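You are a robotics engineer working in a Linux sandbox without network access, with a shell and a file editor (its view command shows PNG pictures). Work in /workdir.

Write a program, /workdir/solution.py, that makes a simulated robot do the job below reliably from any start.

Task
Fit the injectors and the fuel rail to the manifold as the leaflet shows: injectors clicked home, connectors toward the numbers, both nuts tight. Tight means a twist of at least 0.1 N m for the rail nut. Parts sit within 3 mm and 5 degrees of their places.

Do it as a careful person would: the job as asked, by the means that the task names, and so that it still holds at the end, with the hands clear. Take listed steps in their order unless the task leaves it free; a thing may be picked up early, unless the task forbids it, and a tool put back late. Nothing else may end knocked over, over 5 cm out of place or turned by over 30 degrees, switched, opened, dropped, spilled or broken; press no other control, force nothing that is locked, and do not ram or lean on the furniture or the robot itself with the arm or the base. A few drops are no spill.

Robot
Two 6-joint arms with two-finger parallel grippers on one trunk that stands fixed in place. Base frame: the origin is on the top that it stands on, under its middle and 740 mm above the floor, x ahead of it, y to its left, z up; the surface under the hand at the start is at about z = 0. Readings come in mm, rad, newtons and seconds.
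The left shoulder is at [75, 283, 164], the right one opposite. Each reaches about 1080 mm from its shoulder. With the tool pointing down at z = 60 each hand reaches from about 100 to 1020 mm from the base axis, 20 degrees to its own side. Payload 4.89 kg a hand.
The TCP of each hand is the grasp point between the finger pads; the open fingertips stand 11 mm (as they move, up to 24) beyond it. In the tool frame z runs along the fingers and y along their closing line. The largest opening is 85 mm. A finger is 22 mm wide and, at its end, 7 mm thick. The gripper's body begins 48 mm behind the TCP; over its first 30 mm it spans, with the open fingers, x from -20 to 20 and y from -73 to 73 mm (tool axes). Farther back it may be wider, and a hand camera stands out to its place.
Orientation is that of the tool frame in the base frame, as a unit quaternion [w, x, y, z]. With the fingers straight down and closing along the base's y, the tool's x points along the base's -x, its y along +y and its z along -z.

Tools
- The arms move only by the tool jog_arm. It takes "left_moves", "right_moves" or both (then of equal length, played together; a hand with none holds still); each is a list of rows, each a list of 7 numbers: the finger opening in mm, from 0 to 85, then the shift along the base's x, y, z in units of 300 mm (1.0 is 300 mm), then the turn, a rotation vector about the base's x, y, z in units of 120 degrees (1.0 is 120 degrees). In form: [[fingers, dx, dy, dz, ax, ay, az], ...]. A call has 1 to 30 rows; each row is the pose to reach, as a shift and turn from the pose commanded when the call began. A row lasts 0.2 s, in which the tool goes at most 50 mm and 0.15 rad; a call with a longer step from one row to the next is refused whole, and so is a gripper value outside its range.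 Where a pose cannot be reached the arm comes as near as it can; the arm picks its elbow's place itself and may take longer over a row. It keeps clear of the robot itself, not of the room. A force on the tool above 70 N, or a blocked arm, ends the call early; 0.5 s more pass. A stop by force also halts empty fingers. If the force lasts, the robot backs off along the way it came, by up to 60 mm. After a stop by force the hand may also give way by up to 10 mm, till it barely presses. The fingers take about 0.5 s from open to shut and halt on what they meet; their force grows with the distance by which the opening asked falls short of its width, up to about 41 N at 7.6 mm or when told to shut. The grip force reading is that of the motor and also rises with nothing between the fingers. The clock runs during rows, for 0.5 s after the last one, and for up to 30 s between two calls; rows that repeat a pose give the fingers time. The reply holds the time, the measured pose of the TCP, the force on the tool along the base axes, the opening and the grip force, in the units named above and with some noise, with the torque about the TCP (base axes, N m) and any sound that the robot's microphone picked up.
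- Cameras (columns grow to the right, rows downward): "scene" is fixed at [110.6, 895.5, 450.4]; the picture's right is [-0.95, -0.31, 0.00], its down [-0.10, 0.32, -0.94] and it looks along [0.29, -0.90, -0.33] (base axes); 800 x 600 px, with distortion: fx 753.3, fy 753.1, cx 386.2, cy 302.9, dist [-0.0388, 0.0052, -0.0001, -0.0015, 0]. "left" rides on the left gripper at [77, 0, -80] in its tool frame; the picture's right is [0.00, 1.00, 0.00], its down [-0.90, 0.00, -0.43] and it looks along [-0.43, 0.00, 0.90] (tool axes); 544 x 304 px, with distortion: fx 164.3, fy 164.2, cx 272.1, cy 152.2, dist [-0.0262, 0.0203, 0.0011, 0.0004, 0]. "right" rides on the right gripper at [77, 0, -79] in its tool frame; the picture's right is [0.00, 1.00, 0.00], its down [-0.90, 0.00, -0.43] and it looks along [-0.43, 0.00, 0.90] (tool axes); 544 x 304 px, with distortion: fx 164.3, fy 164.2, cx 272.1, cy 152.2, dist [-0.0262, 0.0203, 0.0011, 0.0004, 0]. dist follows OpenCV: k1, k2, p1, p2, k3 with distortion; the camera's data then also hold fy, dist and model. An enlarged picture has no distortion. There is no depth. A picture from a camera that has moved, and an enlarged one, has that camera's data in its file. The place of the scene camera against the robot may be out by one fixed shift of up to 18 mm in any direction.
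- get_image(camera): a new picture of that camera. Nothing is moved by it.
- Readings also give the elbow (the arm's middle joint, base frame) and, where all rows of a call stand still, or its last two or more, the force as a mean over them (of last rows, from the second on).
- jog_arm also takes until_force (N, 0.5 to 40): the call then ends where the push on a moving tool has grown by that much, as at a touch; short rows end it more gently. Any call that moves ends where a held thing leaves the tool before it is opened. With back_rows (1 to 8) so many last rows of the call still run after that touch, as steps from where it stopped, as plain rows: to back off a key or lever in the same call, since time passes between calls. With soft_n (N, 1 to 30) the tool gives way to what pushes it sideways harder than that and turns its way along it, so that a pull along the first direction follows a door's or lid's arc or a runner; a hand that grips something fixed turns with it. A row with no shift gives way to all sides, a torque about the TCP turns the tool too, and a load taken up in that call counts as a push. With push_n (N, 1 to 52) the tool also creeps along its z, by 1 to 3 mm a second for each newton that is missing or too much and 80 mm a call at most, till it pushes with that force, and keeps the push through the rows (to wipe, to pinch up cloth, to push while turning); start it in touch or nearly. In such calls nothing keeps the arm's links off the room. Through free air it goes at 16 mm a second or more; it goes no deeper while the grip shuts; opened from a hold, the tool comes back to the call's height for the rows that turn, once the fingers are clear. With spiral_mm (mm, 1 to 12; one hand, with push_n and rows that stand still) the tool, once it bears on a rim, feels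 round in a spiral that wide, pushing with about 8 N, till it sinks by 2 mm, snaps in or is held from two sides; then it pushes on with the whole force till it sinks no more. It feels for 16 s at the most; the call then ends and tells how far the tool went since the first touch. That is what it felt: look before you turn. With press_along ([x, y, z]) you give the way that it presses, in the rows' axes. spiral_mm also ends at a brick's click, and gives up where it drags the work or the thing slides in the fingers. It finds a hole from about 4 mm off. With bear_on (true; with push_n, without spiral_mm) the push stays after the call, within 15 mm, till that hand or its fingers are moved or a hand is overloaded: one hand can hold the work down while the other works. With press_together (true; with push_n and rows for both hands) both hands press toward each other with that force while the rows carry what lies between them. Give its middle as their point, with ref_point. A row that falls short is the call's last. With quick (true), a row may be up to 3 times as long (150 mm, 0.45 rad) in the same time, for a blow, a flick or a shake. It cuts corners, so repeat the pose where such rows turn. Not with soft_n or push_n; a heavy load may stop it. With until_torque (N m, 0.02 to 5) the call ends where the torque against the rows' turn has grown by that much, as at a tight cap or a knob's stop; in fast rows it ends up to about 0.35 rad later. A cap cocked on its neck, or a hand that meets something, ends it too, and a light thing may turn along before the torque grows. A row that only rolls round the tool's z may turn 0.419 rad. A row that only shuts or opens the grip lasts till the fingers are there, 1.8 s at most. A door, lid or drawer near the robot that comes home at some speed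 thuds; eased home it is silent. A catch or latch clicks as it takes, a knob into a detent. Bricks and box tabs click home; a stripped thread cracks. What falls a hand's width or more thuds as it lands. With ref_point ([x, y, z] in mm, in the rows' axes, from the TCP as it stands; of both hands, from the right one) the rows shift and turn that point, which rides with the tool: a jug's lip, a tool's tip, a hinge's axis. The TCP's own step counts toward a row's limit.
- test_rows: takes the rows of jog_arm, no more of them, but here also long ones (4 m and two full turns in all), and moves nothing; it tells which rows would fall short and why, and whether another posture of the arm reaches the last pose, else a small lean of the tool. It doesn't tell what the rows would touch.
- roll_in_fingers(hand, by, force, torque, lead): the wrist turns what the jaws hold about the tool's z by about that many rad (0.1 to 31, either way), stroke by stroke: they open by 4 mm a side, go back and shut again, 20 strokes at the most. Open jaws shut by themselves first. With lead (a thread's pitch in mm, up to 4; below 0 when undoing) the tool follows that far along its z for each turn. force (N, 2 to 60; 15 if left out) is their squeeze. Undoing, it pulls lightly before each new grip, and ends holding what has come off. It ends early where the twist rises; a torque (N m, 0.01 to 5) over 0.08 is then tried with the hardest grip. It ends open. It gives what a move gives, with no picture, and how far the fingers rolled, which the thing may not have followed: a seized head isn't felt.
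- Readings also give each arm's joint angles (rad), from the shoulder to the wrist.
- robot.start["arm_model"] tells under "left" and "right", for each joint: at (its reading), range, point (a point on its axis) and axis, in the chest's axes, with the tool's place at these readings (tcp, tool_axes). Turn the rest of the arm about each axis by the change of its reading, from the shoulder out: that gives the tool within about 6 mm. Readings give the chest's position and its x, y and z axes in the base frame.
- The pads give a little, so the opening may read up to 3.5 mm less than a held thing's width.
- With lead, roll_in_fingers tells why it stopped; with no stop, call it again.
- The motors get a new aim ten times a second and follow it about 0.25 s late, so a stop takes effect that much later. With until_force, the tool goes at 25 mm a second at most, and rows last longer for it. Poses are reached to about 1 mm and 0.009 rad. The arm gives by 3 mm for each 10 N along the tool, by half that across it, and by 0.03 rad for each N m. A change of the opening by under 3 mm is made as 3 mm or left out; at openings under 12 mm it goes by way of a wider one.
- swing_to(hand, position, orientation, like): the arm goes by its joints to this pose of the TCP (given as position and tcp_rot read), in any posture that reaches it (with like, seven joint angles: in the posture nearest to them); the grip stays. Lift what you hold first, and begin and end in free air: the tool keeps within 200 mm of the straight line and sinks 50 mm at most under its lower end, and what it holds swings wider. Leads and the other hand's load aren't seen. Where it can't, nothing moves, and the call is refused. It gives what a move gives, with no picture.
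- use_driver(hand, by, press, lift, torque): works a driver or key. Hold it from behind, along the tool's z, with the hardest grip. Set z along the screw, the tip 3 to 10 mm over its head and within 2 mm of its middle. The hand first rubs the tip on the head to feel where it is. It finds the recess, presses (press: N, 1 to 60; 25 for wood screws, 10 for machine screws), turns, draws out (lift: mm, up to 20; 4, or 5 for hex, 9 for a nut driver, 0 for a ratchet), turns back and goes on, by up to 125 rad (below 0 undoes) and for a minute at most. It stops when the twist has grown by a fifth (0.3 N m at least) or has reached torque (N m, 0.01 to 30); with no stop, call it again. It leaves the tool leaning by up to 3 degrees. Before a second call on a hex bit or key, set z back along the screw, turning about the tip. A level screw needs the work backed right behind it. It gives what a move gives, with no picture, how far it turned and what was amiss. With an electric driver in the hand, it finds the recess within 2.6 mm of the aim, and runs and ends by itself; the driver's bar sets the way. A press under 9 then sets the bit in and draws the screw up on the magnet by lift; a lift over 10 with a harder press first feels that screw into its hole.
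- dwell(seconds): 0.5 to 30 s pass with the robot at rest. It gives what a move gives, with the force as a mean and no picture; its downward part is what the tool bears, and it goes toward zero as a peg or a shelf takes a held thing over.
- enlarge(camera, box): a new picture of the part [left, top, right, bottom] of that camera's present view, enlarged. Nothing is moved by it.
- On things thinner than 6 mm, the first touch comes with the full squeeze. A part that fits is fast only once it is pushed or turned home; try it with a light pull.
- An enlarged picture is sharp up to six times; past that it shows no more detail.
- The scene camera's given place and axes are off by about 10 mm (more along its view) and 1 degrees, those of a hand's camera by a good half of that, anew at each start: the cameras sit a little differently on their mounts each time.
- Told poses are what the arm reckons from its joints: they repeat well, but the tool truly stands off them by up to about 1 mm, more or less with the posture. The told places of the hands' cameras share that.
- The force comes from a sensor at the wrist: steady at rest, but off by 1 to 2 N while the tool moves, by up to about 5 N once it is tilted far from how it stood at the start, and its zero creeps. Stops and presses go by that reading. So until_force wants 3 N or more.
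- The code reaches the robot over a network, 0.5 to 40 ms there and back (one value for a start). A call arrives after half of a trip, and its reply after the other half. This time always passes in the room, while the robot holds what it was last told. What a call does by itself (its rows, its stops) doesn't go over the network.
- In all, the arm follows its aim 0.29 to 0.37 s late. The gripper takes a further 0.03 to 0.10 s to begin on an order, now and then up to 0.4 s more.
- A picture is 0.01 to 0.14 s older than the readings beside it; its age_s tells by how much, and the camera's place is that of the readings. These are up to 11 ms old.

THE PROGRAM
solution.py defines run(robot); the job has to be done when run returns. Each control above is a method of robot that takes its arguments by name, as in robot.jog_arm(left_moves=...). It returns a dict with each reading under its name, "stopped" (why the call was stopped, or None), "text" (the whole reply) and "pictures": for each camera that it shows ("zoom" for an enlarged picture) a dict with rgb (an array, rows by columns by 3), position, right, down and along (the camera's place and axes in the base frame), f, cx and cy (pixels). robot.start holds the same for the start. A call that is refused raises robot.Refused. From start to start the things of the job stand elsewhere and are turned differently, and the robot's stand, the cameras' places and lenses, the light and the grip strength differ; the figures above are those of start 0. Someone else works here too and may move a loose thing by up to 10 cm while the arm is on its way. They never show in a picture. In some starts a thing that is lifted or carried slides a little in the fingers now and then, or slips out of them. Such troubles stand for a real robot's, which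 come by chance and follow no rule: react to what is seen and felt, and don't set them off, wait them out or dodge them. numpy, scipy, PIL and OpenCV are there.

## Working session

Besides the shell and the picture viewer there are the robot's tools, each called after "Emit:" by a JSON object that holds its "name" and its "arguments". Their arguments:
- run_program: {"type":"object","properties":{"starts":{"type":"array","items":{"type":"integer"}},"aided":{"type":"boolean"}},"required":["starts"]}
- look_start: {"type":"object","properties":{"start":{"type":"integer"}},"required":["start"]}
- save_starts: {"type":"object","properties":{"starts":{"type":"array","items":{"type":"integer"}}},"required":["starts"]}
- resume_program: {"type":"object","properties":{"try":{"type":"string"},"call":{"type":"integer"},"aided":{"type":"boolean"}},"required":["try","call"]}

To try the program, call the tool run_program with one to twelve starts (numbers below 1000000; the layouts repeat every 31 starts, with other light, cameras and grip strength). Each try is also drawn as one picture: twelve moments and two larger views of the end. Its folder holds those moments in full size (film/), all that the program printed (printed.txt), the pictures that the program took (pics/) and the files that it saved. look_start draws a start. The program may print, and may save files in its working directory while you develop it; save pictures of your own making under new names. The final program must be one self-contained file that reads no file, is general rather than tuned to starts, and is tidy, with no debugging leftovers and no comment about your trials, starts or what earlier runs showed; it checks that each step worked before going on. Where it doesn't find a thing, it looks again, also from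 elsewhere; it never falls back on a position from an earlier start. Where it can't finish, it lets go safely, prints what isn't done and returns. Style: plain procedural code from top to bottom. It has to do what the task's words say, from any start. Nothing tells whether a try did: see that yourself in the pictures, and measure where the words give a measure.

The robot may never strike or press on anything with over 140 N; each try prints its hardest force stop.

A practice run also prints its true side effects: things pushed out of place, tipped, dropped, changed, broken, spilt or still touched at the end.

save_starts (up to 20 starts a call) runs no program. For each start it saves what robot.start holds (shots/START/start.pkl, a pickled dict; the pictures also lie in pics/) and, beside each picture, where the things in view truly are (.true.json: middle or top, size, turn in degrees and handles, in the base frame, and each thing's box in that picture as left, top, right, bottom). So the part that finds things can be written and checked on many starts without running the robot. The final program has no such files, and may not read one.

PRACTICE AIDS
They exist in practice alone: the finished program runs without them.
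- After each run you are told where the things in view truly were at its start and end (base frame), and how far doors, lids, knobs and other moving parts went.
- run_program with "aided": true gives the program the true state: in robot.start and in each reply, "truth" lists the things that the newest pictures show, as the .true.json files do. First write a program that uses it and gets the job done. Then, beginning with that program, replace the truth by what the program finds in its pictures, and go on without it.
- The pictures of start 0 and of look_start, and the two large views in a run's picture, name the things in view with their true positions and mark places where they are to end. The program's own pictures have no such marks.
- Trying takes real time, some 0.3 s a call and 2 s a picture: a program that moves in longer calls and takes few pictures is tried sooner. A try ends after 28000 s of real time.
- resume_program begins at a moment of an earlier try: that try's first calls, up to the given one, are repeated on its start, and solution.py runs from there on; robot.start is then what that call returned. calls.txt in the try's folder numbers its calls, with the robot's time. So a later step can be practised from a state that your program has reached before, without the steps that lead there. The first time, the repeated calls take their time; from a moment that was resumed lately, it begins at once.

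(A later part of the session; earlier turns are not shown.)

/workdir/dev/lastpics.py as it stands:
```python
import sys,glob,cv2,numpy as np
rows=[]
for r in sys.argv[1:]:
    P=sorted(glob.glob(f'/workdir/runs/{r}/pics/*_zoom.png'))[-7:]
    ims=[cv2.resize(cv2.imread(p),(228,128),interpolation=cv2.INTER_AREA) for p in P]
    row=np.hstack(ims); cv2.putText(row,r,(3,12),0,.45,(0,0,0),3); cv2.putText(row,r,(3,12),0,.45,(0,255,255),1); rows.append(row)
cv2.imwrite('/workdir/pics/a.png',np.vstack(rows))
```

View /workdir/pics/a.png

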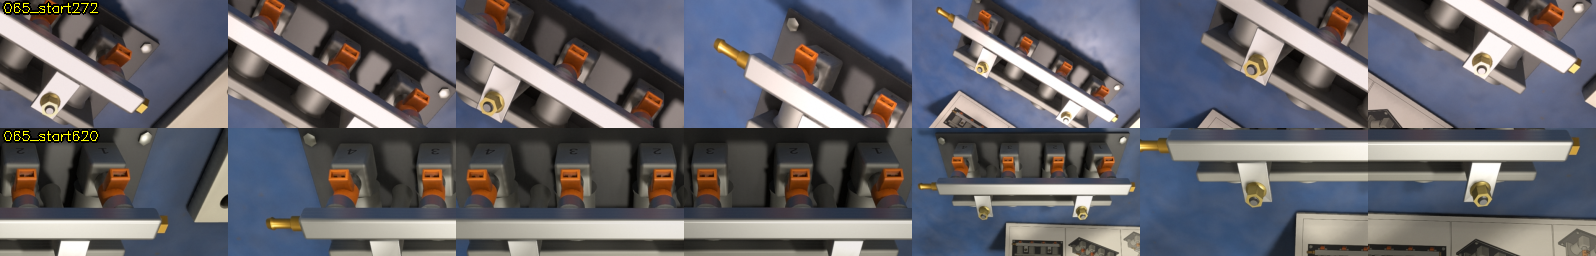

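Emit:
{"name": "run_program", "arguments": {"starts": [626,627,628,629,630,631,632,633,634,636,637,638]}}

```text
start 626: the program ran to its end; ended at 1157 s after 387 calls; force stops 0; side effects: none; picture: runs/066_start626/film.png
truly, at the start (base frame, mm): fuel rail middle [374.0, -423.0, 17.0], turned -83.0 degrees; orange injector middle [57.0, 274.0, 9.0], turned 126.0 degrees; orange injector middle [388.0, -125.0, 9.0], turned -48.0 degrees; orange injector middle [243.0, 298.0, 9.0], turned -103.0 degrees; orange injector middle [286.0, 364.0, 9.0], turned 26.0 degrees; rail nut middle [166.0, -376.0, 7.0], turned -107.0 degrees; rail nut middle [204.0, -334.0, 7.0], turned -168.0 degrees
truly, at the end (base frame, mm): fuel rail middle [254.0, -80.0, 113.0], turned -90.0 degrees; orange injector middle [228.0, 44.0, 72.0], turned -91.0 degrees; orange injector middle [228.0, -184.0, 72.0], turned -90.0 degrees; orange injector middle [228.0, -32.0, 72.0], turned -91.0 degrees; rail nut middle [271.0, 6.0, 137.0], turned 128.0 degrees; fuel rail leaflet middle [548.0, -1.0, 133.0], turned -93.0 degrees
the second injector: the injector can't be passed on as it is held
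the third injector: the part has moved
the fourth injector: the loose injector 4 isn't where it was
the second nut: the part has moved
the second nut: the nut had to be laid down to be gripped anew
Done.

start 627: the program ran to its end; ended at 1013 s after 351 calls; force stops 0; side effects: none; picture: runs/066_start627/film.png
truly, at the start (base frame, mm): fuel rail middle [239.0, -259.0, 17.0], turned -153.0 degrees; orange injector middle [200.0, 288.0, 9.0], turned 85.0 degrees; orange injector middle [359.0, 294.0, 17.0], turned 70.0 degrees; orange injector middle [259.0, 322.0, 9.0], turned 139.0 degrees; orange injector middle [212.0, 365.0, 9.0], turned 48.0 degrees; rail nut middle [473.0, 84.0, 7.0], turned -108.0 degrees; rail nut middle [224.0, 80.0, 7.0], turned 41.0 degrees; fuel rail leaflet middle [634.0, 112.0, 133.0], turned -80.0 degrees
truly, at the end (base frame, mm): fuel rail middle [354.0, 119.0, 113.0], turned -90.0 degrees; orange injector middle [328.0, 244.0, 72.0], turned -90.0 degrees; orange injector middle [328.0, 16.0, 72.0], turned -90.0 degrees; orange injector middle [328.0, 92.0, 72.0], turned -90.0 degrees; orange injector middle [328.0, 168.0, 72.0], turned -91.0 degrees; rail nut middle [371.0, 54.0, 137.0], turned 132.0 degrees; rail nut middle [371.0, 206.0, 137.0], turned 130.0 degrees; fuel rail leaflet middle [634.0, 112.0, 133.0], turned -80.0 degrees
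the fourth injector: the injector can't be passed on as it is held
Done.

start 628: the program ran to its end; ended at 912 s after 329 calls; force stops 0; side effects: none; picture: runs/066_start628/film.png
truly, at the start (base frame, mm): fuel rail middle [382.0, -344.0, 17.0], turned -164.0 degrees; orange injector middle [215.0, 100.0, 9.0], turned -95.0 degrees; orange injector middle [199.0, -21.0, 9.0], turned 69.0 degrees; orange injector middle [417.0, 207.0, 13.0], turned 87.0 degrees; orange injector middle [458.0, 258.0, 9.0], turned -27.0 degrees; rail nut middle [487.0, -199.0, 7.0], turned 67.0 degrees; rail nut middle [240.0, -155.0, 7.0], turned -96.0 degrees; fuel rail leaflet middle [669.0, -18.0, 133.0], turned -90.0 degrees
truly, at the end (base frame, mm): fuel rail middle [354.0, 19.0, 113.0], turned -90.0 degrees; orange injector middle [328.0, -84.0, 72.0], turned -91.0 degrees; orange injector middle [328.0, 144.0, 72.0], turned -90.0 degrees; orange injector middle [328.0, -8.0, 72.0], turned -90.0 degrees; orange injector middle [328.0, 68.0, 72.0], turned -90.0 degrees; rail nut middle [371.0, -46.0, 137.0], turned -167.0 degrees; rail nut middle [371.0, 106.0, 137.0], turned -50.0 degrees
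Done.

start 629: the program ran to its end; ended at 969 s after 343 calls; force stops 0; side effects: none; picture: runs/066_start629/film.png
truly, at the start (base frame, mm): fuel rail middle [255.0, -248.0, 17.0], turned 47.0 degrees; orange injector middle [241.0, 457.0, 9.0], turned -102.0 degrees; orange injector middle [244.0, -15.0, 12.0], turned 164.0 degrees; orange injector middle [432.0, 168.0, 9.0], turned 135.0 degrees; orange injector middle [475.0, 317.0, 9.0], turned 90.0 degrees; rail nut middle [202.0, 70.0, 7.0], turned 97.0 degrees; rail nut middle [455.0, -91.0, 7.0], turned -154.0 degrees; fuel rail leaflet middle [602.0, 30.0, 133.0], turned -94.0 degrees
truly, at the end (base frame, mm): fuel rail middle [304.0, 19.0, 113.0], turned -90.0 degrees; orange injector middle [278.0, -8.0, 72.0], turned -90.0 degrees; orange injector middle [278.0, 144.0, 72.0], turned -91.0 degrees; orange injector middle [278.0, 68.0, 72.0], turned -90.0 degrees; orange injector middle [278.0, -84.0, 72.0], turned -90.0 degrees; rail nut middle [321.0, 106.0, 137.0], turned -50.0 degrees; rail nut middle [321.0, -46.0, 137.0], turned 131.0 degrees
Done.

start 630: the program ran to its end; ended at 928 s after 326 calls; force stops 0; side effects: none; picture: runs/066_start630/film.png
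truly, at the start (base frame, mm): fuel rail middle [255.0, -202.0, 17.0], turned 37.0 degrees; orange injector middle [481.0, 251.0, 9.0], turned 151.0 degrees; orange injector middle [291.0, 149.0, 14.0], turned 160.0 degrees; orange injector middle [232.0, 555.0, 9.0], turned 74.0 degrees; orange injector middle [451.0, 423.0, 9.0], turned 138.0 degrees; rail nut middle [133.0, 2.0, 7.0], turned 21.0 degrees; rail nut middle [576.0, -210.0, 7.0], turned -138.0 degrees; fuel rail leaflet middle [657.0, 93.0, 133.0], turned -96.0 degrees
truly, at the end (base frame, mm): fuel rail middle [354.0, 118.0, 113.0], turned -90.0 degrees; orange injector middle [328.0, 244.0, 72.0], turned -90.0 degrees; orange injector middle [328.0, 16.0, 72.0], turned -90.0 degrees; orange injector middle [328.0, 168.0, 72.0], turned -90.0 degrees; orange injector middle [328.0, 92.0, 72.0], turned -90.0 degrees; rail nut middle [371.0, 206.0, 137.0], turned -169.0 degrees; rail nut middle [371.0, 54.0, 137.0], turned -47.0 degrees; fuel rail leaflet middle [657.0, 93.0, 133.0], turned -96.0 degrees
Done.

start 631: the program ran to its end; ended at 1280 s after 423 calls; force stops 0; side effects: none; picture: runs/066_start631/film.png
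truly, at the start (base frame, mm): fuel rail middle [381.0, -276.0, 17.0], turned -122.0 degrees; orange injector middle [262.0, 280.0, 17.0], turned 105.0 degrees; orange injector middle [77.0, 239.0, 9.0], turned -118.0 degrees; orange injector middle [395.0, 272.0, 16.0], turned -9.0 degrees; orange injector middle [164.0, 220.0, 9.0], turned 163.0 degrees; rail nut middle [228.0, 172.0, 7.0], turned 36.0 degrees; rail nut middle [162.0, 126.0, 7.0], turned -122.0 degrees; fuel rail leaflet middle [599.0, 196.0, 133.0], turned -94.0 degrees
truly, at the end (base frame, mm): fuel rail middle [304.0, 119.0, 113.0], turned -90.0 degrees; orange injector middle [278.0, 244.0, 72.0], turned -90.0 degrees; orange injector middle [278.0, 92.0, 72.0], turned -91.0 degrees; orange injector middle [278.0, 16.0, 72.0], turned -90.0 degrees; orange injector middle [278.0, 168.0, 72.0], turned -90.0 degrees; rail nut middle [321.0, 206.0, 137.0], turned 129.0 degrees; fuel rail leaflet middle [599.0, 196.0, 133.0], turned -94.0 degrees
the fourth injector: the part has slipped out of the right hand
the fourth injector: the part has slipped out of the right hand
the fourth injector: the part has slipped out of the right hand
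the fourth injector: the injector can't be passed on as it is held
Done.

start 632: the program ran to its end; ended at 1024 s after 350 calls; force stops 0; side effects: none; picture: runs/066_start632/film.png
truly, at the start (base frame, mm): fuel rail middle [421.0, -344.0, 17.0], turned 150.0 degrees; orange injector middle [288.0, 399.0, 9.0], turned -108.0 degrees; orange injector middle [205.0, 300.0, 9.0], turned 41.0 degrees; orange injector middle [235.0, 110.0, 9.0], turned -18.0 degrees; orange injector middle [452.0, 108.0, 11.0], turned 58.0 degrees; rail nut middle [311.0, -149.0, 7.0], turned -84.0 degrees; rail nut middle [475.0, 48.0, 7.0], turned 150.0 degrees; fuel rail leaflet middle [649.0, 181.0, 133.0], turned -96.0 degrees
truly, at the end (base frame, mm): fuel rail middle [354.0, 19.0, 113.0], turned -90.0 degrees; orange injector middle [328.0, 68.0, 72.0], turned -90.0 degrees; orange injector middle [328.0, 144.0, 72.0], turned -90.0 degrees; orange injector middle [328.0, -84.0, 72.0], turned -90.0 degrees; rail nut middle [371.0, 106.0, 137.0], turned -172.0 degrees
the fourth injector: the injector can't be passed on as it is held
Done.

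start 633: the program ran to its end; ended at 939 s after 341 calls; force stops 0; side effects: none; picture: runs/066_start633/film.png
truly, at the start (base frame, mm): fuel rail middle [248.0, -252.0, 17.0], turned -14.0 degrees; orange injector middle [341.0, 577.0, 9.0], turned -78.0 degrees; orange injector middle [471.0, 320.0, 9.0], turned 135.0 degrees; orange injector middle [214.0, 486.0, 9.0], turned -52.0 degrees; orange injector middle [262.0, 191.0, 9.0], turned 20.0 degrees; rail nut middle [210.0, 319.0, 7.0], turned -123.0 degrees; rail nut middle [433.0, -89.0, 7.0], turned 62.0 degrees
truly, at the end (base frame, mm): fuel rail middle [354.0, 119.0, 113.0], turned -90.0 degrees; orange injector middle [328.0, 244.0, 72.0], turned -91.0 degrees; orange injector middle [328.0, 92.0, 72.0], turned -90.0 degrees; orange injector middle [328.0, 168.0, 72.0], turned -90.0 degrees; orange injector middle [328.0, 16.0, 72.0], turned -90.0 degrees; rail nut middle [371.0, 206.0, 137.0], turned -52.0 degrees; rail nut middle [371.0, 54.0, 137.0], turned 131.0 degrees
the last look: the nut 2 isn't seen in its place
Done.

start 634: the program ran to its end; ended at 1122 s after 388 calls; force stops 0; side effects: none; picture: runs/066_start634/film.png
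truly, at the start (base frame, mm): fuel rail middle [277.0, -293.0, 17.0], turned -4.0 degrees; orange injector middle [455.0, 224.0, 9.0], turned -39.0 degrees; orange injector middle [154.0, 242.0, 9.0], turned 32.0 degrees; orange injector middle [359.0, 193.0, 17.0], turned 121.0 degrees; orange injector middle [211.0, 404.0, 9.0], turned 8.0 degrees; rail nut middle [407.0, -187.0, 7.0], turned 15.0 degrees; rail nut middle [490.0, -32.0, 7.0], turned 80.0 degrees; fuel rail leaflet middle [621.0, 56.0, 133.0], turned -90.0 degrees
truly, at the end (base frame, mm): fuel rail middle [354.0, 19.0, 113.0], turned -90.0 degrees; orange injector middle [328.0, -84.0, 72.0], turned -90.0 degrees; orange injector middle [328.0, 68.0, 72.0], turned -90.0 degrees; orange injector middle [328.0, 144.0, 72.0], turned -90.0 degrees; orange injector middle [328.0, -8.0, 72.0], turned -90.0 degrees; rail nut middle [371.0, -46.0, 137.0], turned 132.0 degrees; rail nut middle [371.0, 106.0, 137.0], turned 130.0 degrees; fuel rail leaflet middle [621.0, 56.0, 133.0], turned -90.0 degrees
the first injector: the injector can't be passed on as it is held
the fourth injector: the part has slipped out of the right hand
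Done.

start 636: the program ran to its end; ended at 1083 s after 365 calls; force stops 0; side effects: none; picture: runs/066_start636/film.png
truly, at the start (base frame, mm): fuel rail middle [430.0, -201.0, 17.0], turned 179.0 degrees; orange injector middle [258.0, 243.0, 9.0], turned 37.0 degrees; orange injector middle [228.0, 56.0, 9.0], turned 28.0 degrees; orange injector middle [202.0, 457.0, 9.0], turned 23.0 degrees; orange injector middle [260.0, 53.0, 9.0], turned 4.0 degrees; rail nut middle [233.0, -130.0, 7.0], turned 57.0 degrees; rail nut middle [351.0, -73.0, 7.0], turned 156.0 degrees; fuel rail leaflet middle [605.0, 235.0, 133.0], turned -101.0 degrees
truly, at the end (base frame, mm): fuel rail middle [354.0, 119.0, 113.0], turned -90.0 degrees; orange injector middle [328.0, 168.0, 72.0], turned -91.0 degrees; orange injector middle [328.0, 16.0, 72.0], turned -90.0 degrees; orange injector middle [328.0, 92.0, 72.0], turned -90.0 degrees; orange injector middle [328.0, 244.0, 72.0], turned -90.0 degrees; rail nut middle [371.0, 54.0, 137.0], turned 133.0 degrees; rail nut middle [371.0, 206.0, 137.0], turned -170.0 degrees; fuel rail leaflet middle [605.0, 235.0, 133.0], turned -101.0 degrees
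the second injector: the part has slipped out of the right hand
the fourth injector: the part has slipped out of the right hand
Done.

start 637: the program ran to its end; ended at 1002 s after 344 calls; force stops 0; side effects: none; picture: runs/066_start637/film.png
truly, at the start (base frame, mm): fuel rail middle [155.0, -185.0, 17.0], turned 73.0 degrees; orange injector middle [451.0, -12.0, 9.0], turned -155.0 degrees; orange injector middle [146.0, 25.0, 9.0], turned -97.0 degrees; orange injector middle [465.0, 100.0, 9.0], turned -23.0 degrees; orange injector middle [213.0, 47.0, 9.0], turned 179.0 degrees; rail nut middle [350.0, -397.0, 7.0], turned -77.0 degrees; rail nut middle [263.0, -44.0, 7.0], turned -143.0 degrees; fuel rail leaflet middle [650.0, -26.0, 133.0], turned -91.0 degrees
truly, at the end (base frame, mm): fuel rail middle [354.0, -31.0, 113.0], turned -90.0 degrees; orange injector middle [328.0, -134.0, 72.0], turned -90.0 degrees; orange injector middle [328.0, 18.0, 72.0], turned -90.0 degrees; orange injector middle [328.0, 94.0, 72.0], turned -90.0 degrees; orange injector middle [328.0, -58.0, 72.0], turned -90.0 degrees; rail nut middle [371.0, -96.0, 137.0], turned -110.0 degrees; rail nut middle [371.0, 56.0, 137.0], turned 129.0 degrees; fuel rail leaflet middle [650.0, -26.0, 133.0], turned -91.0 degrees
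the second injector: the part has slipped out of the left hand
Done.

start 638: the program ran to its end; ended at 938 s after 340 calls; force stops 0; side effects: none; picture: runs/066_start638/film.png
truly, at the start (base frame, mm): fuel rail middle [400.0, -325.0, 17.0], turned -129.0 degrees; orange injector middle [348.0, 547.0, 9.0], turned 99.0 degrees; orange injector middle [95.0, 267.0, 9.0], turned -157.0 degrees; orange injector middle [445.0, 385.0, 9.0], turned 122.0 degrees; orange injector middle [114.0, 110.0, 9.0], turned -43.0 degrees; rail nut middle [423.0, 115.0, 7.0], turned -134.0 degrees; rail nut middle [388.0, -98.0, 7.0], turned -162.0 degrees; fuel rail leaflet middle [594.0, 101.0, 133.0], turned -86.0 degrees
truly, at the end (base frame, mm): fuel rail middle [304.0, 69.0, 113.0], turned -90.0 degrees; orange injector middle [278.0, -34.0, 72.0], turned -91.0 degrees; orange injector middle [278.0, 42.0, 72.0], turned -90.0 degrees; orange injector middle [278.0, 194.0, 72.0], turned -90.0 degrees; rail nut middle [321.0, 156.0, 137.0], turned -113.0 degrees; rail nut middle [321.0, 4.0, 137.0], turned -169.0 degrees
the third injector: the part has moved
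the fourth injector: the loose injector 3 isn't where it was
Done.
```

```bash
cd /workdir && python3 dev/lastpics.py 066_start626 066_start631 066_start632 066_start638
```

```text
(no output)
```

View /workdir/pics/a.png

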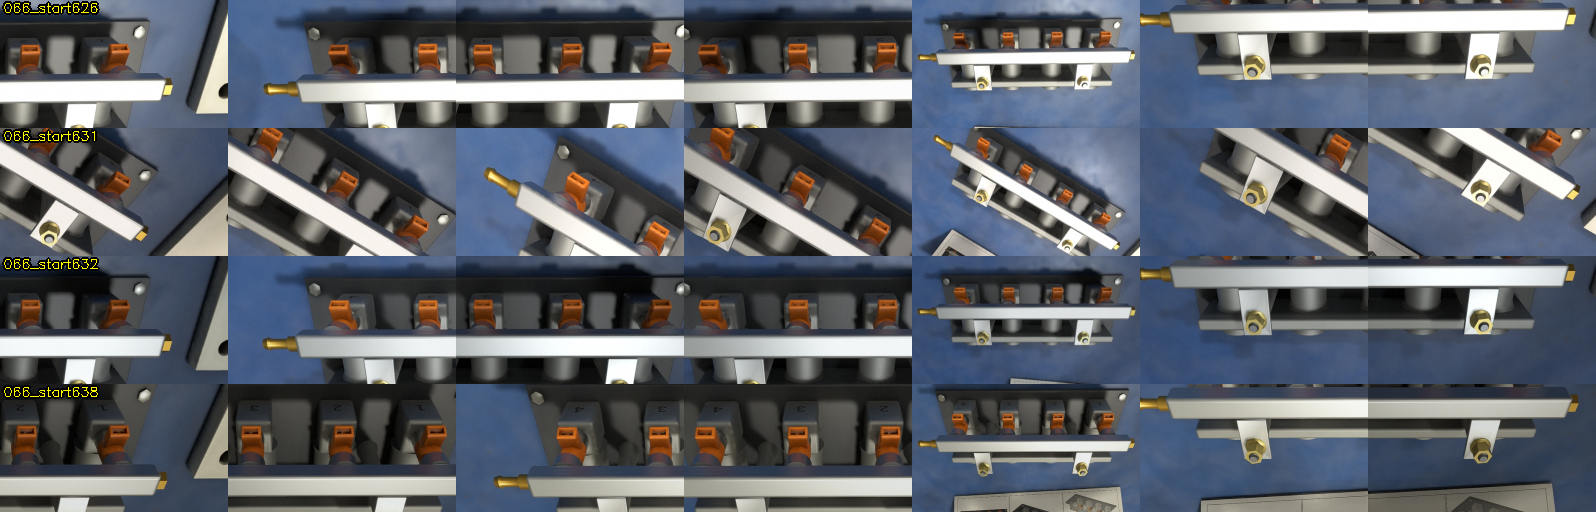

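Emit:
{"name": "run_program", "arguments": {"starts": [639,640,641,642,643,644,645,646,647,648,649,650]}}

```text
start 639: the program ran to its end; ended at 922 s after 343 calls; force stops 0; side effects: none; picture: runs/067_start639/film.png
truly, at the start (base frame, mm): fuel rail middle [176.0, -103.0, 17.0], turned -72.0 degrees; orange injector middle [456.0, 322.0, 9.0], turned -119.0 degrees; orange injector middle [163.0, 116.0, 9.0], turned 80.0 degrees; orange injector middle [454.0, 229.0, 9.0], turned -101.0 degrees; orange injector middle [153.0, 193.0, 9.0], turned -130.0 degrees; rail nut middle [230.0, 85.0, 7.0], turned -161.0 degrees; rail nut middle [525.0, -188.0, 7.0], turned -118.0 degrees; fuel rail leaflet middle [622.0, 112.0, 133.0], turned -89.0 degrees
truly, at the end (base frame, mm): fuel rail middle [354.0, 19.0, 113.0], turned -90.0 degrees; orange injector middle [328.0, 68.0, 72.0], turned -90.0 degrees; orange injector middle [328.0, -84.0, 72.0], turned -90.0 degrees; orange injector middle [328.0, -8.0, 72.0], turned -90.0 degrees; orange injector middle [328.0, 144.0, 72.0], turned -90.0 degrees; rail nut middle [371.0, 106.0, 137.0], turned -114.0 degrees; rail nut middle [371.0, -46.0, 137.0], turned 10.0 degrees; fuel rail leaflet middle [622.0, 112.0, 133.0], turned -89.0 degrees
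the third injector: the part has moved
Done.

start 640: the program ran to its end; ended at 1166 s after 419 calls; force stops 0; side effects: none; picture: runs/067_start640/film.png
truly, at the start (base frame, mm): fuel rail middle [491.0, -287.0, 17.0], turned -116.0 degrees; orange injector middle [293.0, 439.0, 9.0], turned -143.0 degrees; orange injector middle [220.0, 190.0, 9.0], turned 38.0 degrees; orange injector middle [458.0, 82.0, 11.0], turned -14.0 degrees; orange injector middle [415.0, 355.0, 9.0], turned 168.0 degrees; rail nut middle [340.0, -265.0, 7.0], turned 36.0 degrees; rail nut middle [308.0, -207.0, 7.0], turned 7.0 degrees; fuel rail leaflet middle [624.0, 109.0, 133.0], turned -94.0 degrees
truly, at the end (base frame, mm): fuel rail middle [354.0, 19.0, 113.0], turned -90.0 degrees; orange injector middle [328.0, 68.0, 72.0], turned -90.0 degrees; orange injector middle [328.0, 144.0, 72.0], turned -91.0 degrees; orange injector middle [328.0, -84.0, 72.0], turned -89.0 degrees; orange injector middle [328.0, -8.0, 72.0], turned -90.0 degrees; rail nut middle [371.0, -46.0, 137.0], turned 131.0 degrees; rail nut middle [371.0, 106.0, 137.0], turned 69.0 degrees; fuel rail leaflet middle [624.0, 109.0, 133.0], turned -94.0 degrees
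the first injector: the part has slipped out of the right hand
the first injector: the loose injector 1 isn't gripped
the second injector: the injector can't be passed on as it is held
the second injector: the part has slipped out of the right hand
Done.

start 641: the program ran to its end; ended at 927 s after 322 calls; force stops 0; side effects: none; picture: runs/067_start641/film.png
truly, at the start (base frame, mm): fuel rail middle [473.0, -203.0, 17.0], turned 12.0 degrees; orange injector middle [246.0, 238.0, 9.0], turned 74.0 degrees; orange injector middle [210.0, 139.0, 9.0], turned 146.0 degrees; orange injector middle [296.0, 321.0, 9.0], turned -125.0 degrees; orange injector middle [290.0, 147.0, 12.0], turned 139.0 degrees; rail nut middle [494.0, -113.0, 7.0], turned 46.0 degrees; rail nut middle [252.0, -36.0, 7.0], turned -171.0 degrees; fuel rail leaflet middle [620.0, 326.0, 133.0], turned -78.0 degrees
truly, at the end (base frame, mm): fuel rail middle [354.0, 119.0, 113.0], turned -90.0 degrees; orange injector middle [328.0, 168.0, 72.0], turned -90.0 degrees; orange injector middle [328.0, 244.0, 72.0], turned -90.0 degrees; orange injector middle [328.0, 92.0, 72.0], turned -90.0 degrees; orange injector middle [328.0, 16.0, 72.0], turned -90.0 degrees; rail nut middle [371.0, 54.0, 137.0], turned 133.0 degrees; rail nut middle [371.0, 206.0, 137.0], turned -110.0 degrees
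Done.

start 642: the program ran to its end; ended at 988 s after 355 calls; force stops 0; side effects: none; picture: runs/067_start642/film.png
truly, at the start (base frame, mm): fuel rail middle [458.0, -268.0, 17.0], turned -134.0 degrees; orange injector middle [462.0, 409.0, 9.0], turned 82.0 degrees; orange injector middle [159.0, 282.0, 9.0], turned 34.0 degrees; orange injector middle [195.0, 141.0, 9.0], turned 171.0 degrees; orange injector middle [442.0, 223.0, 9.0], turned 72.0 degrees; rail nut middle [222.0, 31.0, 7.0], turned 13.0 degrees; rail nut middle [248.0, -155.0, 7.0], turned -33.0 degrees; fuel rail leaflet middle [630.0, 156.0, 133.0], turned -87.0 degrees
truly, at the end (base frame, mm): fuel rail middle [354.0, 19.0, 113.0], turned -90.0 degrees; orange injector middle [328.0, -8.0, 72.0], turned -89.0 degrees; orange injector middle [328.0, 68.0, 72.0], turned -91.0 degrees; orange injector middle [328.0, 144.0, 72.0], turned -91.0 degrees; orange injector middle [328.0, -84.0, 72.0], turned -89.0 degrees; rail nut middle [371.0, -46.0, 137.0], turned -52.0 degrees; rail nut middle [371.0, 106.0, 137.0], turned 68.0 degrees; fuel rail leaflet middle [630.0, 156.0, 133.0], turned -87.0 degrees
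the third injector: the injector can't be passed on as it is held
the first nut: the part has moved
Done.

start 643: the program ran to its end; ended at 1050 s after 385 calls; force stops 0; side effects: none; picture: runs/067_start643/film.png
truly, at the start (base frame, mm): fuel rail middle [478.0, -208.0, 17.0], turned -128.0 degrees; orange injector middle [497.0, 379.0, 9.0], turned -25.0 degrees; orange injector middle [229.0, 94.0, 9.0], turned 115.0 degrees; orange injector middle [372.0, 307.0, 11.0], turned -177.0 degrees; orange injector middle [426.0, 393.0, 9.0], turned -3.0 degrees; rail nut middle [209.0, -126.0, 7.0], turned 142.0 degrees; rail nut middle [212.0, 152.0, 7.0], turned 172.0 degrees; fuel rail leaflet middle [642.0, 208.0, 133.0], turned -86.0 degrees
truly, at the end (base frame, mm): fuel rail middle [354.0, 119.0, 113.0], turned -90.0 degrees; orange injector middle [328.0, 92.0, 72.0], turned -90.0 degrees; orange injector middle [328.0, 244.0, 72.0], turned -90.0 degrees; orange injector middle [328.0, 16.0, 72.0], turned -90.0 degrees; orange injector middle [328.0, 168.0, 72.0], turned -90.0 degrees; rail nut middle [371.0, 54.0, 137.0], turned -169.0 degrees; rail nut middle [371.0, 206.0, 137.0], turned -112.0 degrees
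the first injector: the part has slipped out of the right hand
the third injector: the part has slipped out of the left hand
the fourth injector: the part has slipped out of the left hand
Done.

start 644: the program ran to its end; ended at 1292 s after 433 calls; force stops 0; side effects: none; picture: runs/067_start644/film.png
truly, at the start (base frame, mm): fuel rail middle [449.0, -326.0, 17.0], turned -109.0 degrees; orange injector middle [176.0, 135.0, 10.0], turned 161.0 degrees; orange injector middle [379.0, 145.0, 9.0], turned -5.0 degrees; orange injector middle [196.0, 456.0, 9.0], turned -137.0 degrees; orange injector middle [80.0, 165.0, 9.0], turned 70.0 degrees; rail nut middle [405.0, -137.0, 7.0], turned -27.0 degrees; rail nut middle [17.0, -102.0, 7.0], turned 45.0 degrees; fuel rail leaflet middle [520.0, 150.0, 133.0], turned -95.0 degrees
truly, at the end (base frame, mm): fuel rail middle [254.0, 69.0, 113.0], turned -90.0 degrees; orange injector middle [228.0, 194.0, 72.0], turned -90.0 degrees; orange injector middle [228.0, 118.0, 72.0], turned -90.0 degrees; orange injector middle [228.0, 42.0, 72.0], turned -90.0 degrees; orange injector middle [228.0, -34.0, 72.0], turned -90.0 degrees; rail nut middle [271.0, 156.0, 137.0], turned 67.0 degrees; rail nut middle [271.0, 4.0, 137.0], turned 70.0 degrees; fuel rail leaflet middle [520.0, 150.0, 133.0], turned -95.0 degrees
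the third injector: the part has moved
the third injector: there is no room to grip the loose injector 5
the third injector: the loose injector 3 isn't where it was
the fourth injector: the right hand stopped short: None
the fourth injector: there is no room to grip the loose injector 13
the fourth injector: the injector can't be passed on as it is held
Done.

start 645: the program ran to its end; ended at 977 s after 340 calls; force stops 0; side effects: none; picture: runs/067_start645/film.png
truly, at the start (base frame, mm): fuel rail middle [343.0, -260.0, 17.0], turned 174.0 degrees; orange injector middle [148.0, 141.0, 9.0], turned 86.0 degrees; orange injector middle [432.0, 150.0, 9.0], turned -62.0 degrees; orange injector middle [199.0, 501.0, 9.0], turned 31.0 degrees; orange injector middle [108.0, 241.0, 9.0], turned 129.0 degrees; rail nut middle [204.0, 42.0, 7.0], turned -93.0 degrees; rail nut middle [428.0, 60.0, 7.0], turned -31.0 degrees; fuel rail leaflet middle [609.0, 72.0, 133.0], turned -88.0 degrees
truly, at the end (base frame, mm): fuel rail middle [304.0, 69.0, 113.0], turned -90.0 degrees; orange injector middle [278.0, -34.0, 72.0], turned -91.0 degrees; orange injector middle [278.0, 42.0, 72.0], turned -90.0 degrees; orange injector middle [278.0, 118.0, 72.0], turned -91.0 degrees; orange injector middle [278.0, 194.0, 72.0], turned -90.0 degrees; rail nut middle [321.0, 156.0, 137.0], turned -53.0 degrees; rail nut middle [321.0, 4.0, 137.0], turned -170.0 degrees
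the fourth injector: the injector can't be passed on as it is held
Done.

start 646: the program ran to its end; ended at 1135 s after 387 calls; force stops 0; side effects: none; picture: runs/067_start646/film.png
truly, at the start (base frame, mm): fuel rail middle [343.0, -290.0, 17.0], turned -40.0 degrees; orange injector middle [249.0, 404.0, 9.0], turned -46.0 degrees; orange injector middle [211.0, 194.0, 9.0], turned -22.0 degrees; orange injector middle [456.0, 171.0, 11.0], turned 35.0 degrees; orange injector middle [204.0, 294.0, 9.0], turned -58.0 degrees; rail nut middle [194.0, 24.0, 7.0], turned -16.0 degrees; rail nut middle [227.0, 117.0, 7.0], turned -111.0 degrees; fuel rail leaflet middle [669.0, 144.0, 133.0], turned -91.0 degrees
truly, at the end (base frame, mm): fuel rail middle [354.0, 69.0, 113.0], turned -90.0 degrees; orange injector middle [328.0, -34.0, 72.0], turned -90.0 degrees; orange injector middle [328.0, 194.0, 72.0], turned -91.0 degrees; rail nut middle [371.0, 4.0, 137.0], turned 69.0 degrees; rail nut middle [371.0, 156.0, 137.0], turned -54.0 degrees
the second injector: the part has moved
the third injector: the injector can't be passed on as it is held
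the fourth injector: the loose injector 1 isn't where it was
the first nut: the part has moved
the first nut: the part has moved
Done.

start 647: the program ran to its end; ended at 1014 s after 348 calls; force stops 0; side effects: none; picture: runs/067_start647/film.png
truly, at the start (base frame, mm): fuel rail middle [175.0, -53.0, 17.0], turned 88.0 degrees; orange injector middle [463.0, 316.0, 9.0], turned 172.0 degrees; orange injector middle [243.0, 223.0, 9.0], turned 110.0 degrees; orange injector middle [242.0, 294.0, 9.0], turned 160.0 degrees; orange injector middle [459.0, 92.0, 10.0], turned -64.0 degrees; rail nut middle [337.0, -261.0, 7.0], turned 46.0 degrees; rail nut middle [385.0, -175.0, 7.0], turned -19.0 degrees; fuel rail leaflet middle [644.0, 137.0, 133.0], turned -95.0 degrees
truly, at the end (base frame, mm): fuel rail middle [354.0, 20.0, 113.0], turned -90.0 degrees; orange injector middle [328.0, -8.0, 72.0], turned -90.0 degrees; orange injector middle [328.0, -84.0, 72.0], turned -90.0 degrees; orange injector middle [328.0, 68.0, 72.0], turned -90.0 degrees; orange injector middle [328.0, 144.0, 72.0], turned -91.0 degrees; rail nut middle [371.0, -46.0, 137.0], turned 127.0 degrees; rail nut middle [371.0, 106.0, 137.0], turned 66.0 degrees
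the rail: the part has slipped out of the left hand
Done.

start 648: the program ran to its end; ended at 1136 s after 402 calls; force stops 0; side effects: none; picture: runs/067_start648/film.png
truly, at the start (base frame, mm): fuel rail middle [235.0, -387.0, 17.0], turned 98.0 degrees; orange injector middle [390.0, 347.0, 9.0], turned -131.0 degrees; orange injector middle [107.0, 61.0, 9.0], turned -132.0 degrees; orange injector middle [275.0, 213.0, 13.0], turned 111.0 degrees; orange injector middle [358.0, 260.0, 9.0], turned 162.0 degrees; rail nut middle [97.0, -54.0, 7.0], turned 70.0 degrees; rail nut middle [413.0, -199.0, 7.0], turned -176.0 degrees; fuel rail leaflet middle [519.0, 60.0, 133.0], turned -89.0 degrees
truly, at the end (base frame, mm): fuel rail middle [254.0, 19.0, 113.0], turned -90.0 degrees; orange injector middle [228.0, -8.0, 72.0], turned -91.0 degrees; orange injector middle [228.0, 68.0, 72.0], turned -90.0 degrees; orange injector middle [228.0, -84.0, 72.0], turned -90.0 degrees; orange injector middle [228.0, 144.0, 72.0], turned -91.0 degrees; rail nut middle [271.0, 106.0, 137.0], turned -170.0 degrees; rail nut middle [271.0, -46.0, 137.0], turned -47.0 degrees; fuel rail leaflet middle [519.0, 60.0, 133.0], turned -89.0 degrees
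the first injector: the part has slipped out of the left hand
the first injector: the injector can't be passed on as it is held
the first nut: the part has turned in the hand
the first nut: the nut had to be laid down to be gripped anew
Done.

start 649: the program ran to its end; ended at 924 s after 329 calls; force stops 0; side effects: none; picture: runs/067_start649/film.png
truly, at the start (base frame, mm): fuel rail middle [528.0, -254.0, 17.0], turned -167.0 degrees; orange injector middle [400.0, 60.0, 12.0], turned 60.0 degrees; orange injector middle [249.0, 425.0, 17.0], turned 2.0 degrees; orange injector middle [418.0, 208.0, 9.0], turned 113.0 degrees; orange injector middle [133.0, 24.0, 9.0], turned -17.0 degrees; rail nut middle [323.0, -334.0, 7.0], turned 167.0 degrees; rail nut middle [150.0, -109.0, 7.0], turned -153.0 degrees; fuel rail leaflet middle [588.0, 49.0, 133.0], turned -90.0 degrees
truly, at the end (base frame, mm): fuel rail middle [304.0, 19.0, 113.0], turned -90.0 degrees; orange injector middle [278.0, 144.0, 72.0], turned -91.0 degrees; orange injector middle [278.0, -8.0, 72.0], turned -90.0 degrees; orange injector middle [278.0, -84.0, 72.0], turned -90.0 degrees; rail nut middle [321.0, -46.0, 137.0], turned -47.0 degrees; rail nut middle [321.0, 106.0, 137.0], turned -110.0 degrees; fuel rail leaflet middle [588.0, 49.0, 133.0], turned -90.0 degrees
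Done.

start 650: the program ran to its end; ended at 939 s after 334 calls; force stops 0; side effects: none; picture: runs/067_start650/film.png
truly, at the start (base frame, mm): fuel rail middle [537.0, -328.0, 17.0], turned -168.0 degrees; orange injector middle [213.0, 284.0, 9.0], turned 1.0 degrees; orange injector middle [221.0, 145.0, 9.0], turned 106.0 degrees; orange injector middle [113.0, 108.0, 9.0], turned 145.0 degrees; orange injector middle [216.0, -4.0, 9.0], turned -32.0 degrees; rail nut middle [422.0, -181.0, 7.0], turned 83.0 degrees; rail nut middle [247.0, 70.0, 7.0], turned -15.0 degrees; fuel rail leaflet middle [606.0, 237.0, 133.0], turned -92.0 degrees
truly, at the end (base frame, mm): fuel rail middle [354.0, 19.0, 113.0], turned -90.0 degrees; orange injector middle [328.0, 68.0, 72.0], turned -91.0 degrees; orange injector middle [328.0, -84.0, 72.0], turned -90.0 degrees; orange injector middle [328.0, -8.0, 72.0], turned -90.0 degrees; orange injector middle [328.0, 144.0, 72.0], turned -91.0 degrees; rail nut middle [371.0, -46.0, 137.0], turned 177.0 degrees; rail nut middle [371.0, 106.0, 137.0], turned 69.0 degrees
Done.
```

```bash
cd /workdir && md5sum solution.py dev/solution_065.py && wc -l solution.py && cat dev/lastpics.py && python3 dev/lastpics.py 067_start646 067_start649
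```

```text
e82c28793d1fa2fa5522838d6326f95b  solution.py
e82c28793d1fa2fa5522838d6326f95b  dev/solution_065.py
2059 solution.py
import sys,glob,cv2,numpy as np
rows=[]
for r in sys.argv[1:]:
    P=sorted(glob.glob(f'/workdir/runs/{r}/pics/*_zoom.png'))[-7:]
    ims=[cv2.resize(cv2.imread(p),(228,128),interpolation=cv2.INTER_AREA) for p in P]
    row=np.hstack(ims); cv2.putText(row,r,(3,12),0,.45,(0,0,0),3); cv2.putText(row,r,(3,12),0,.45,(0,255,255),1); rows.append(row)
cv2.imwrite('/workdir/pics/a.png',np.vstack(rows))
```

View /workdir/pics/a.png

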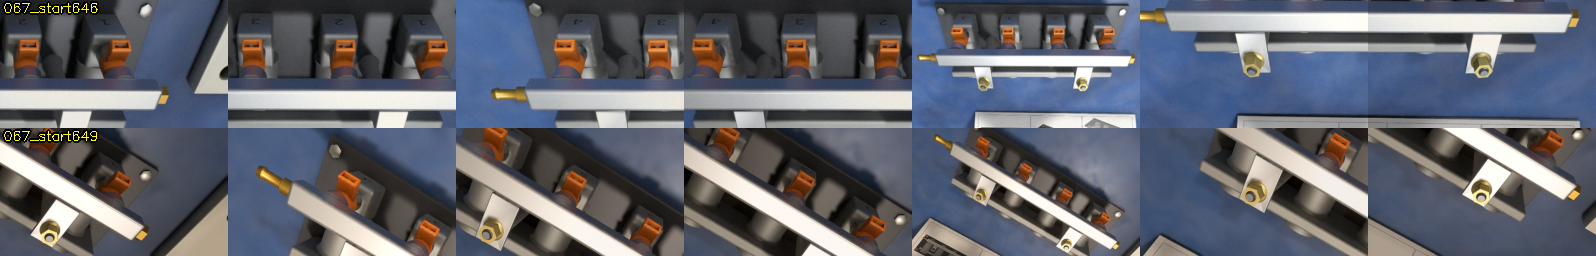

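```bash
cd /workdir && for r in 067_start646 067_start649 067_start650; do echo "== $r"; ls runs/$r; tail -n 25 runs/$r/printed.txt; done; grep -nE "open\(|imread|np\.load|pickle|truth|imwrite" solution.py; python3 -m py_compile solution.py && echo compiled
```

```text
== 067_start646
calls.txt
film
film.png
pics
printed.txt
solution.py
the second injector: the part has moved
the third injector: the injector can't be passed on as it is held
the fourth injector: the loose injector 1 isn't where it was
the first nut: the part has moved
the first nut: the part has moved
Done.
== 067_start649
calls.txt
film
film.png
pics
printed.txt
solution.py
Done.
== 067_start650
calls.txt
film
film.png
pics
printed.txt
solution.py
Done.
compiled
```

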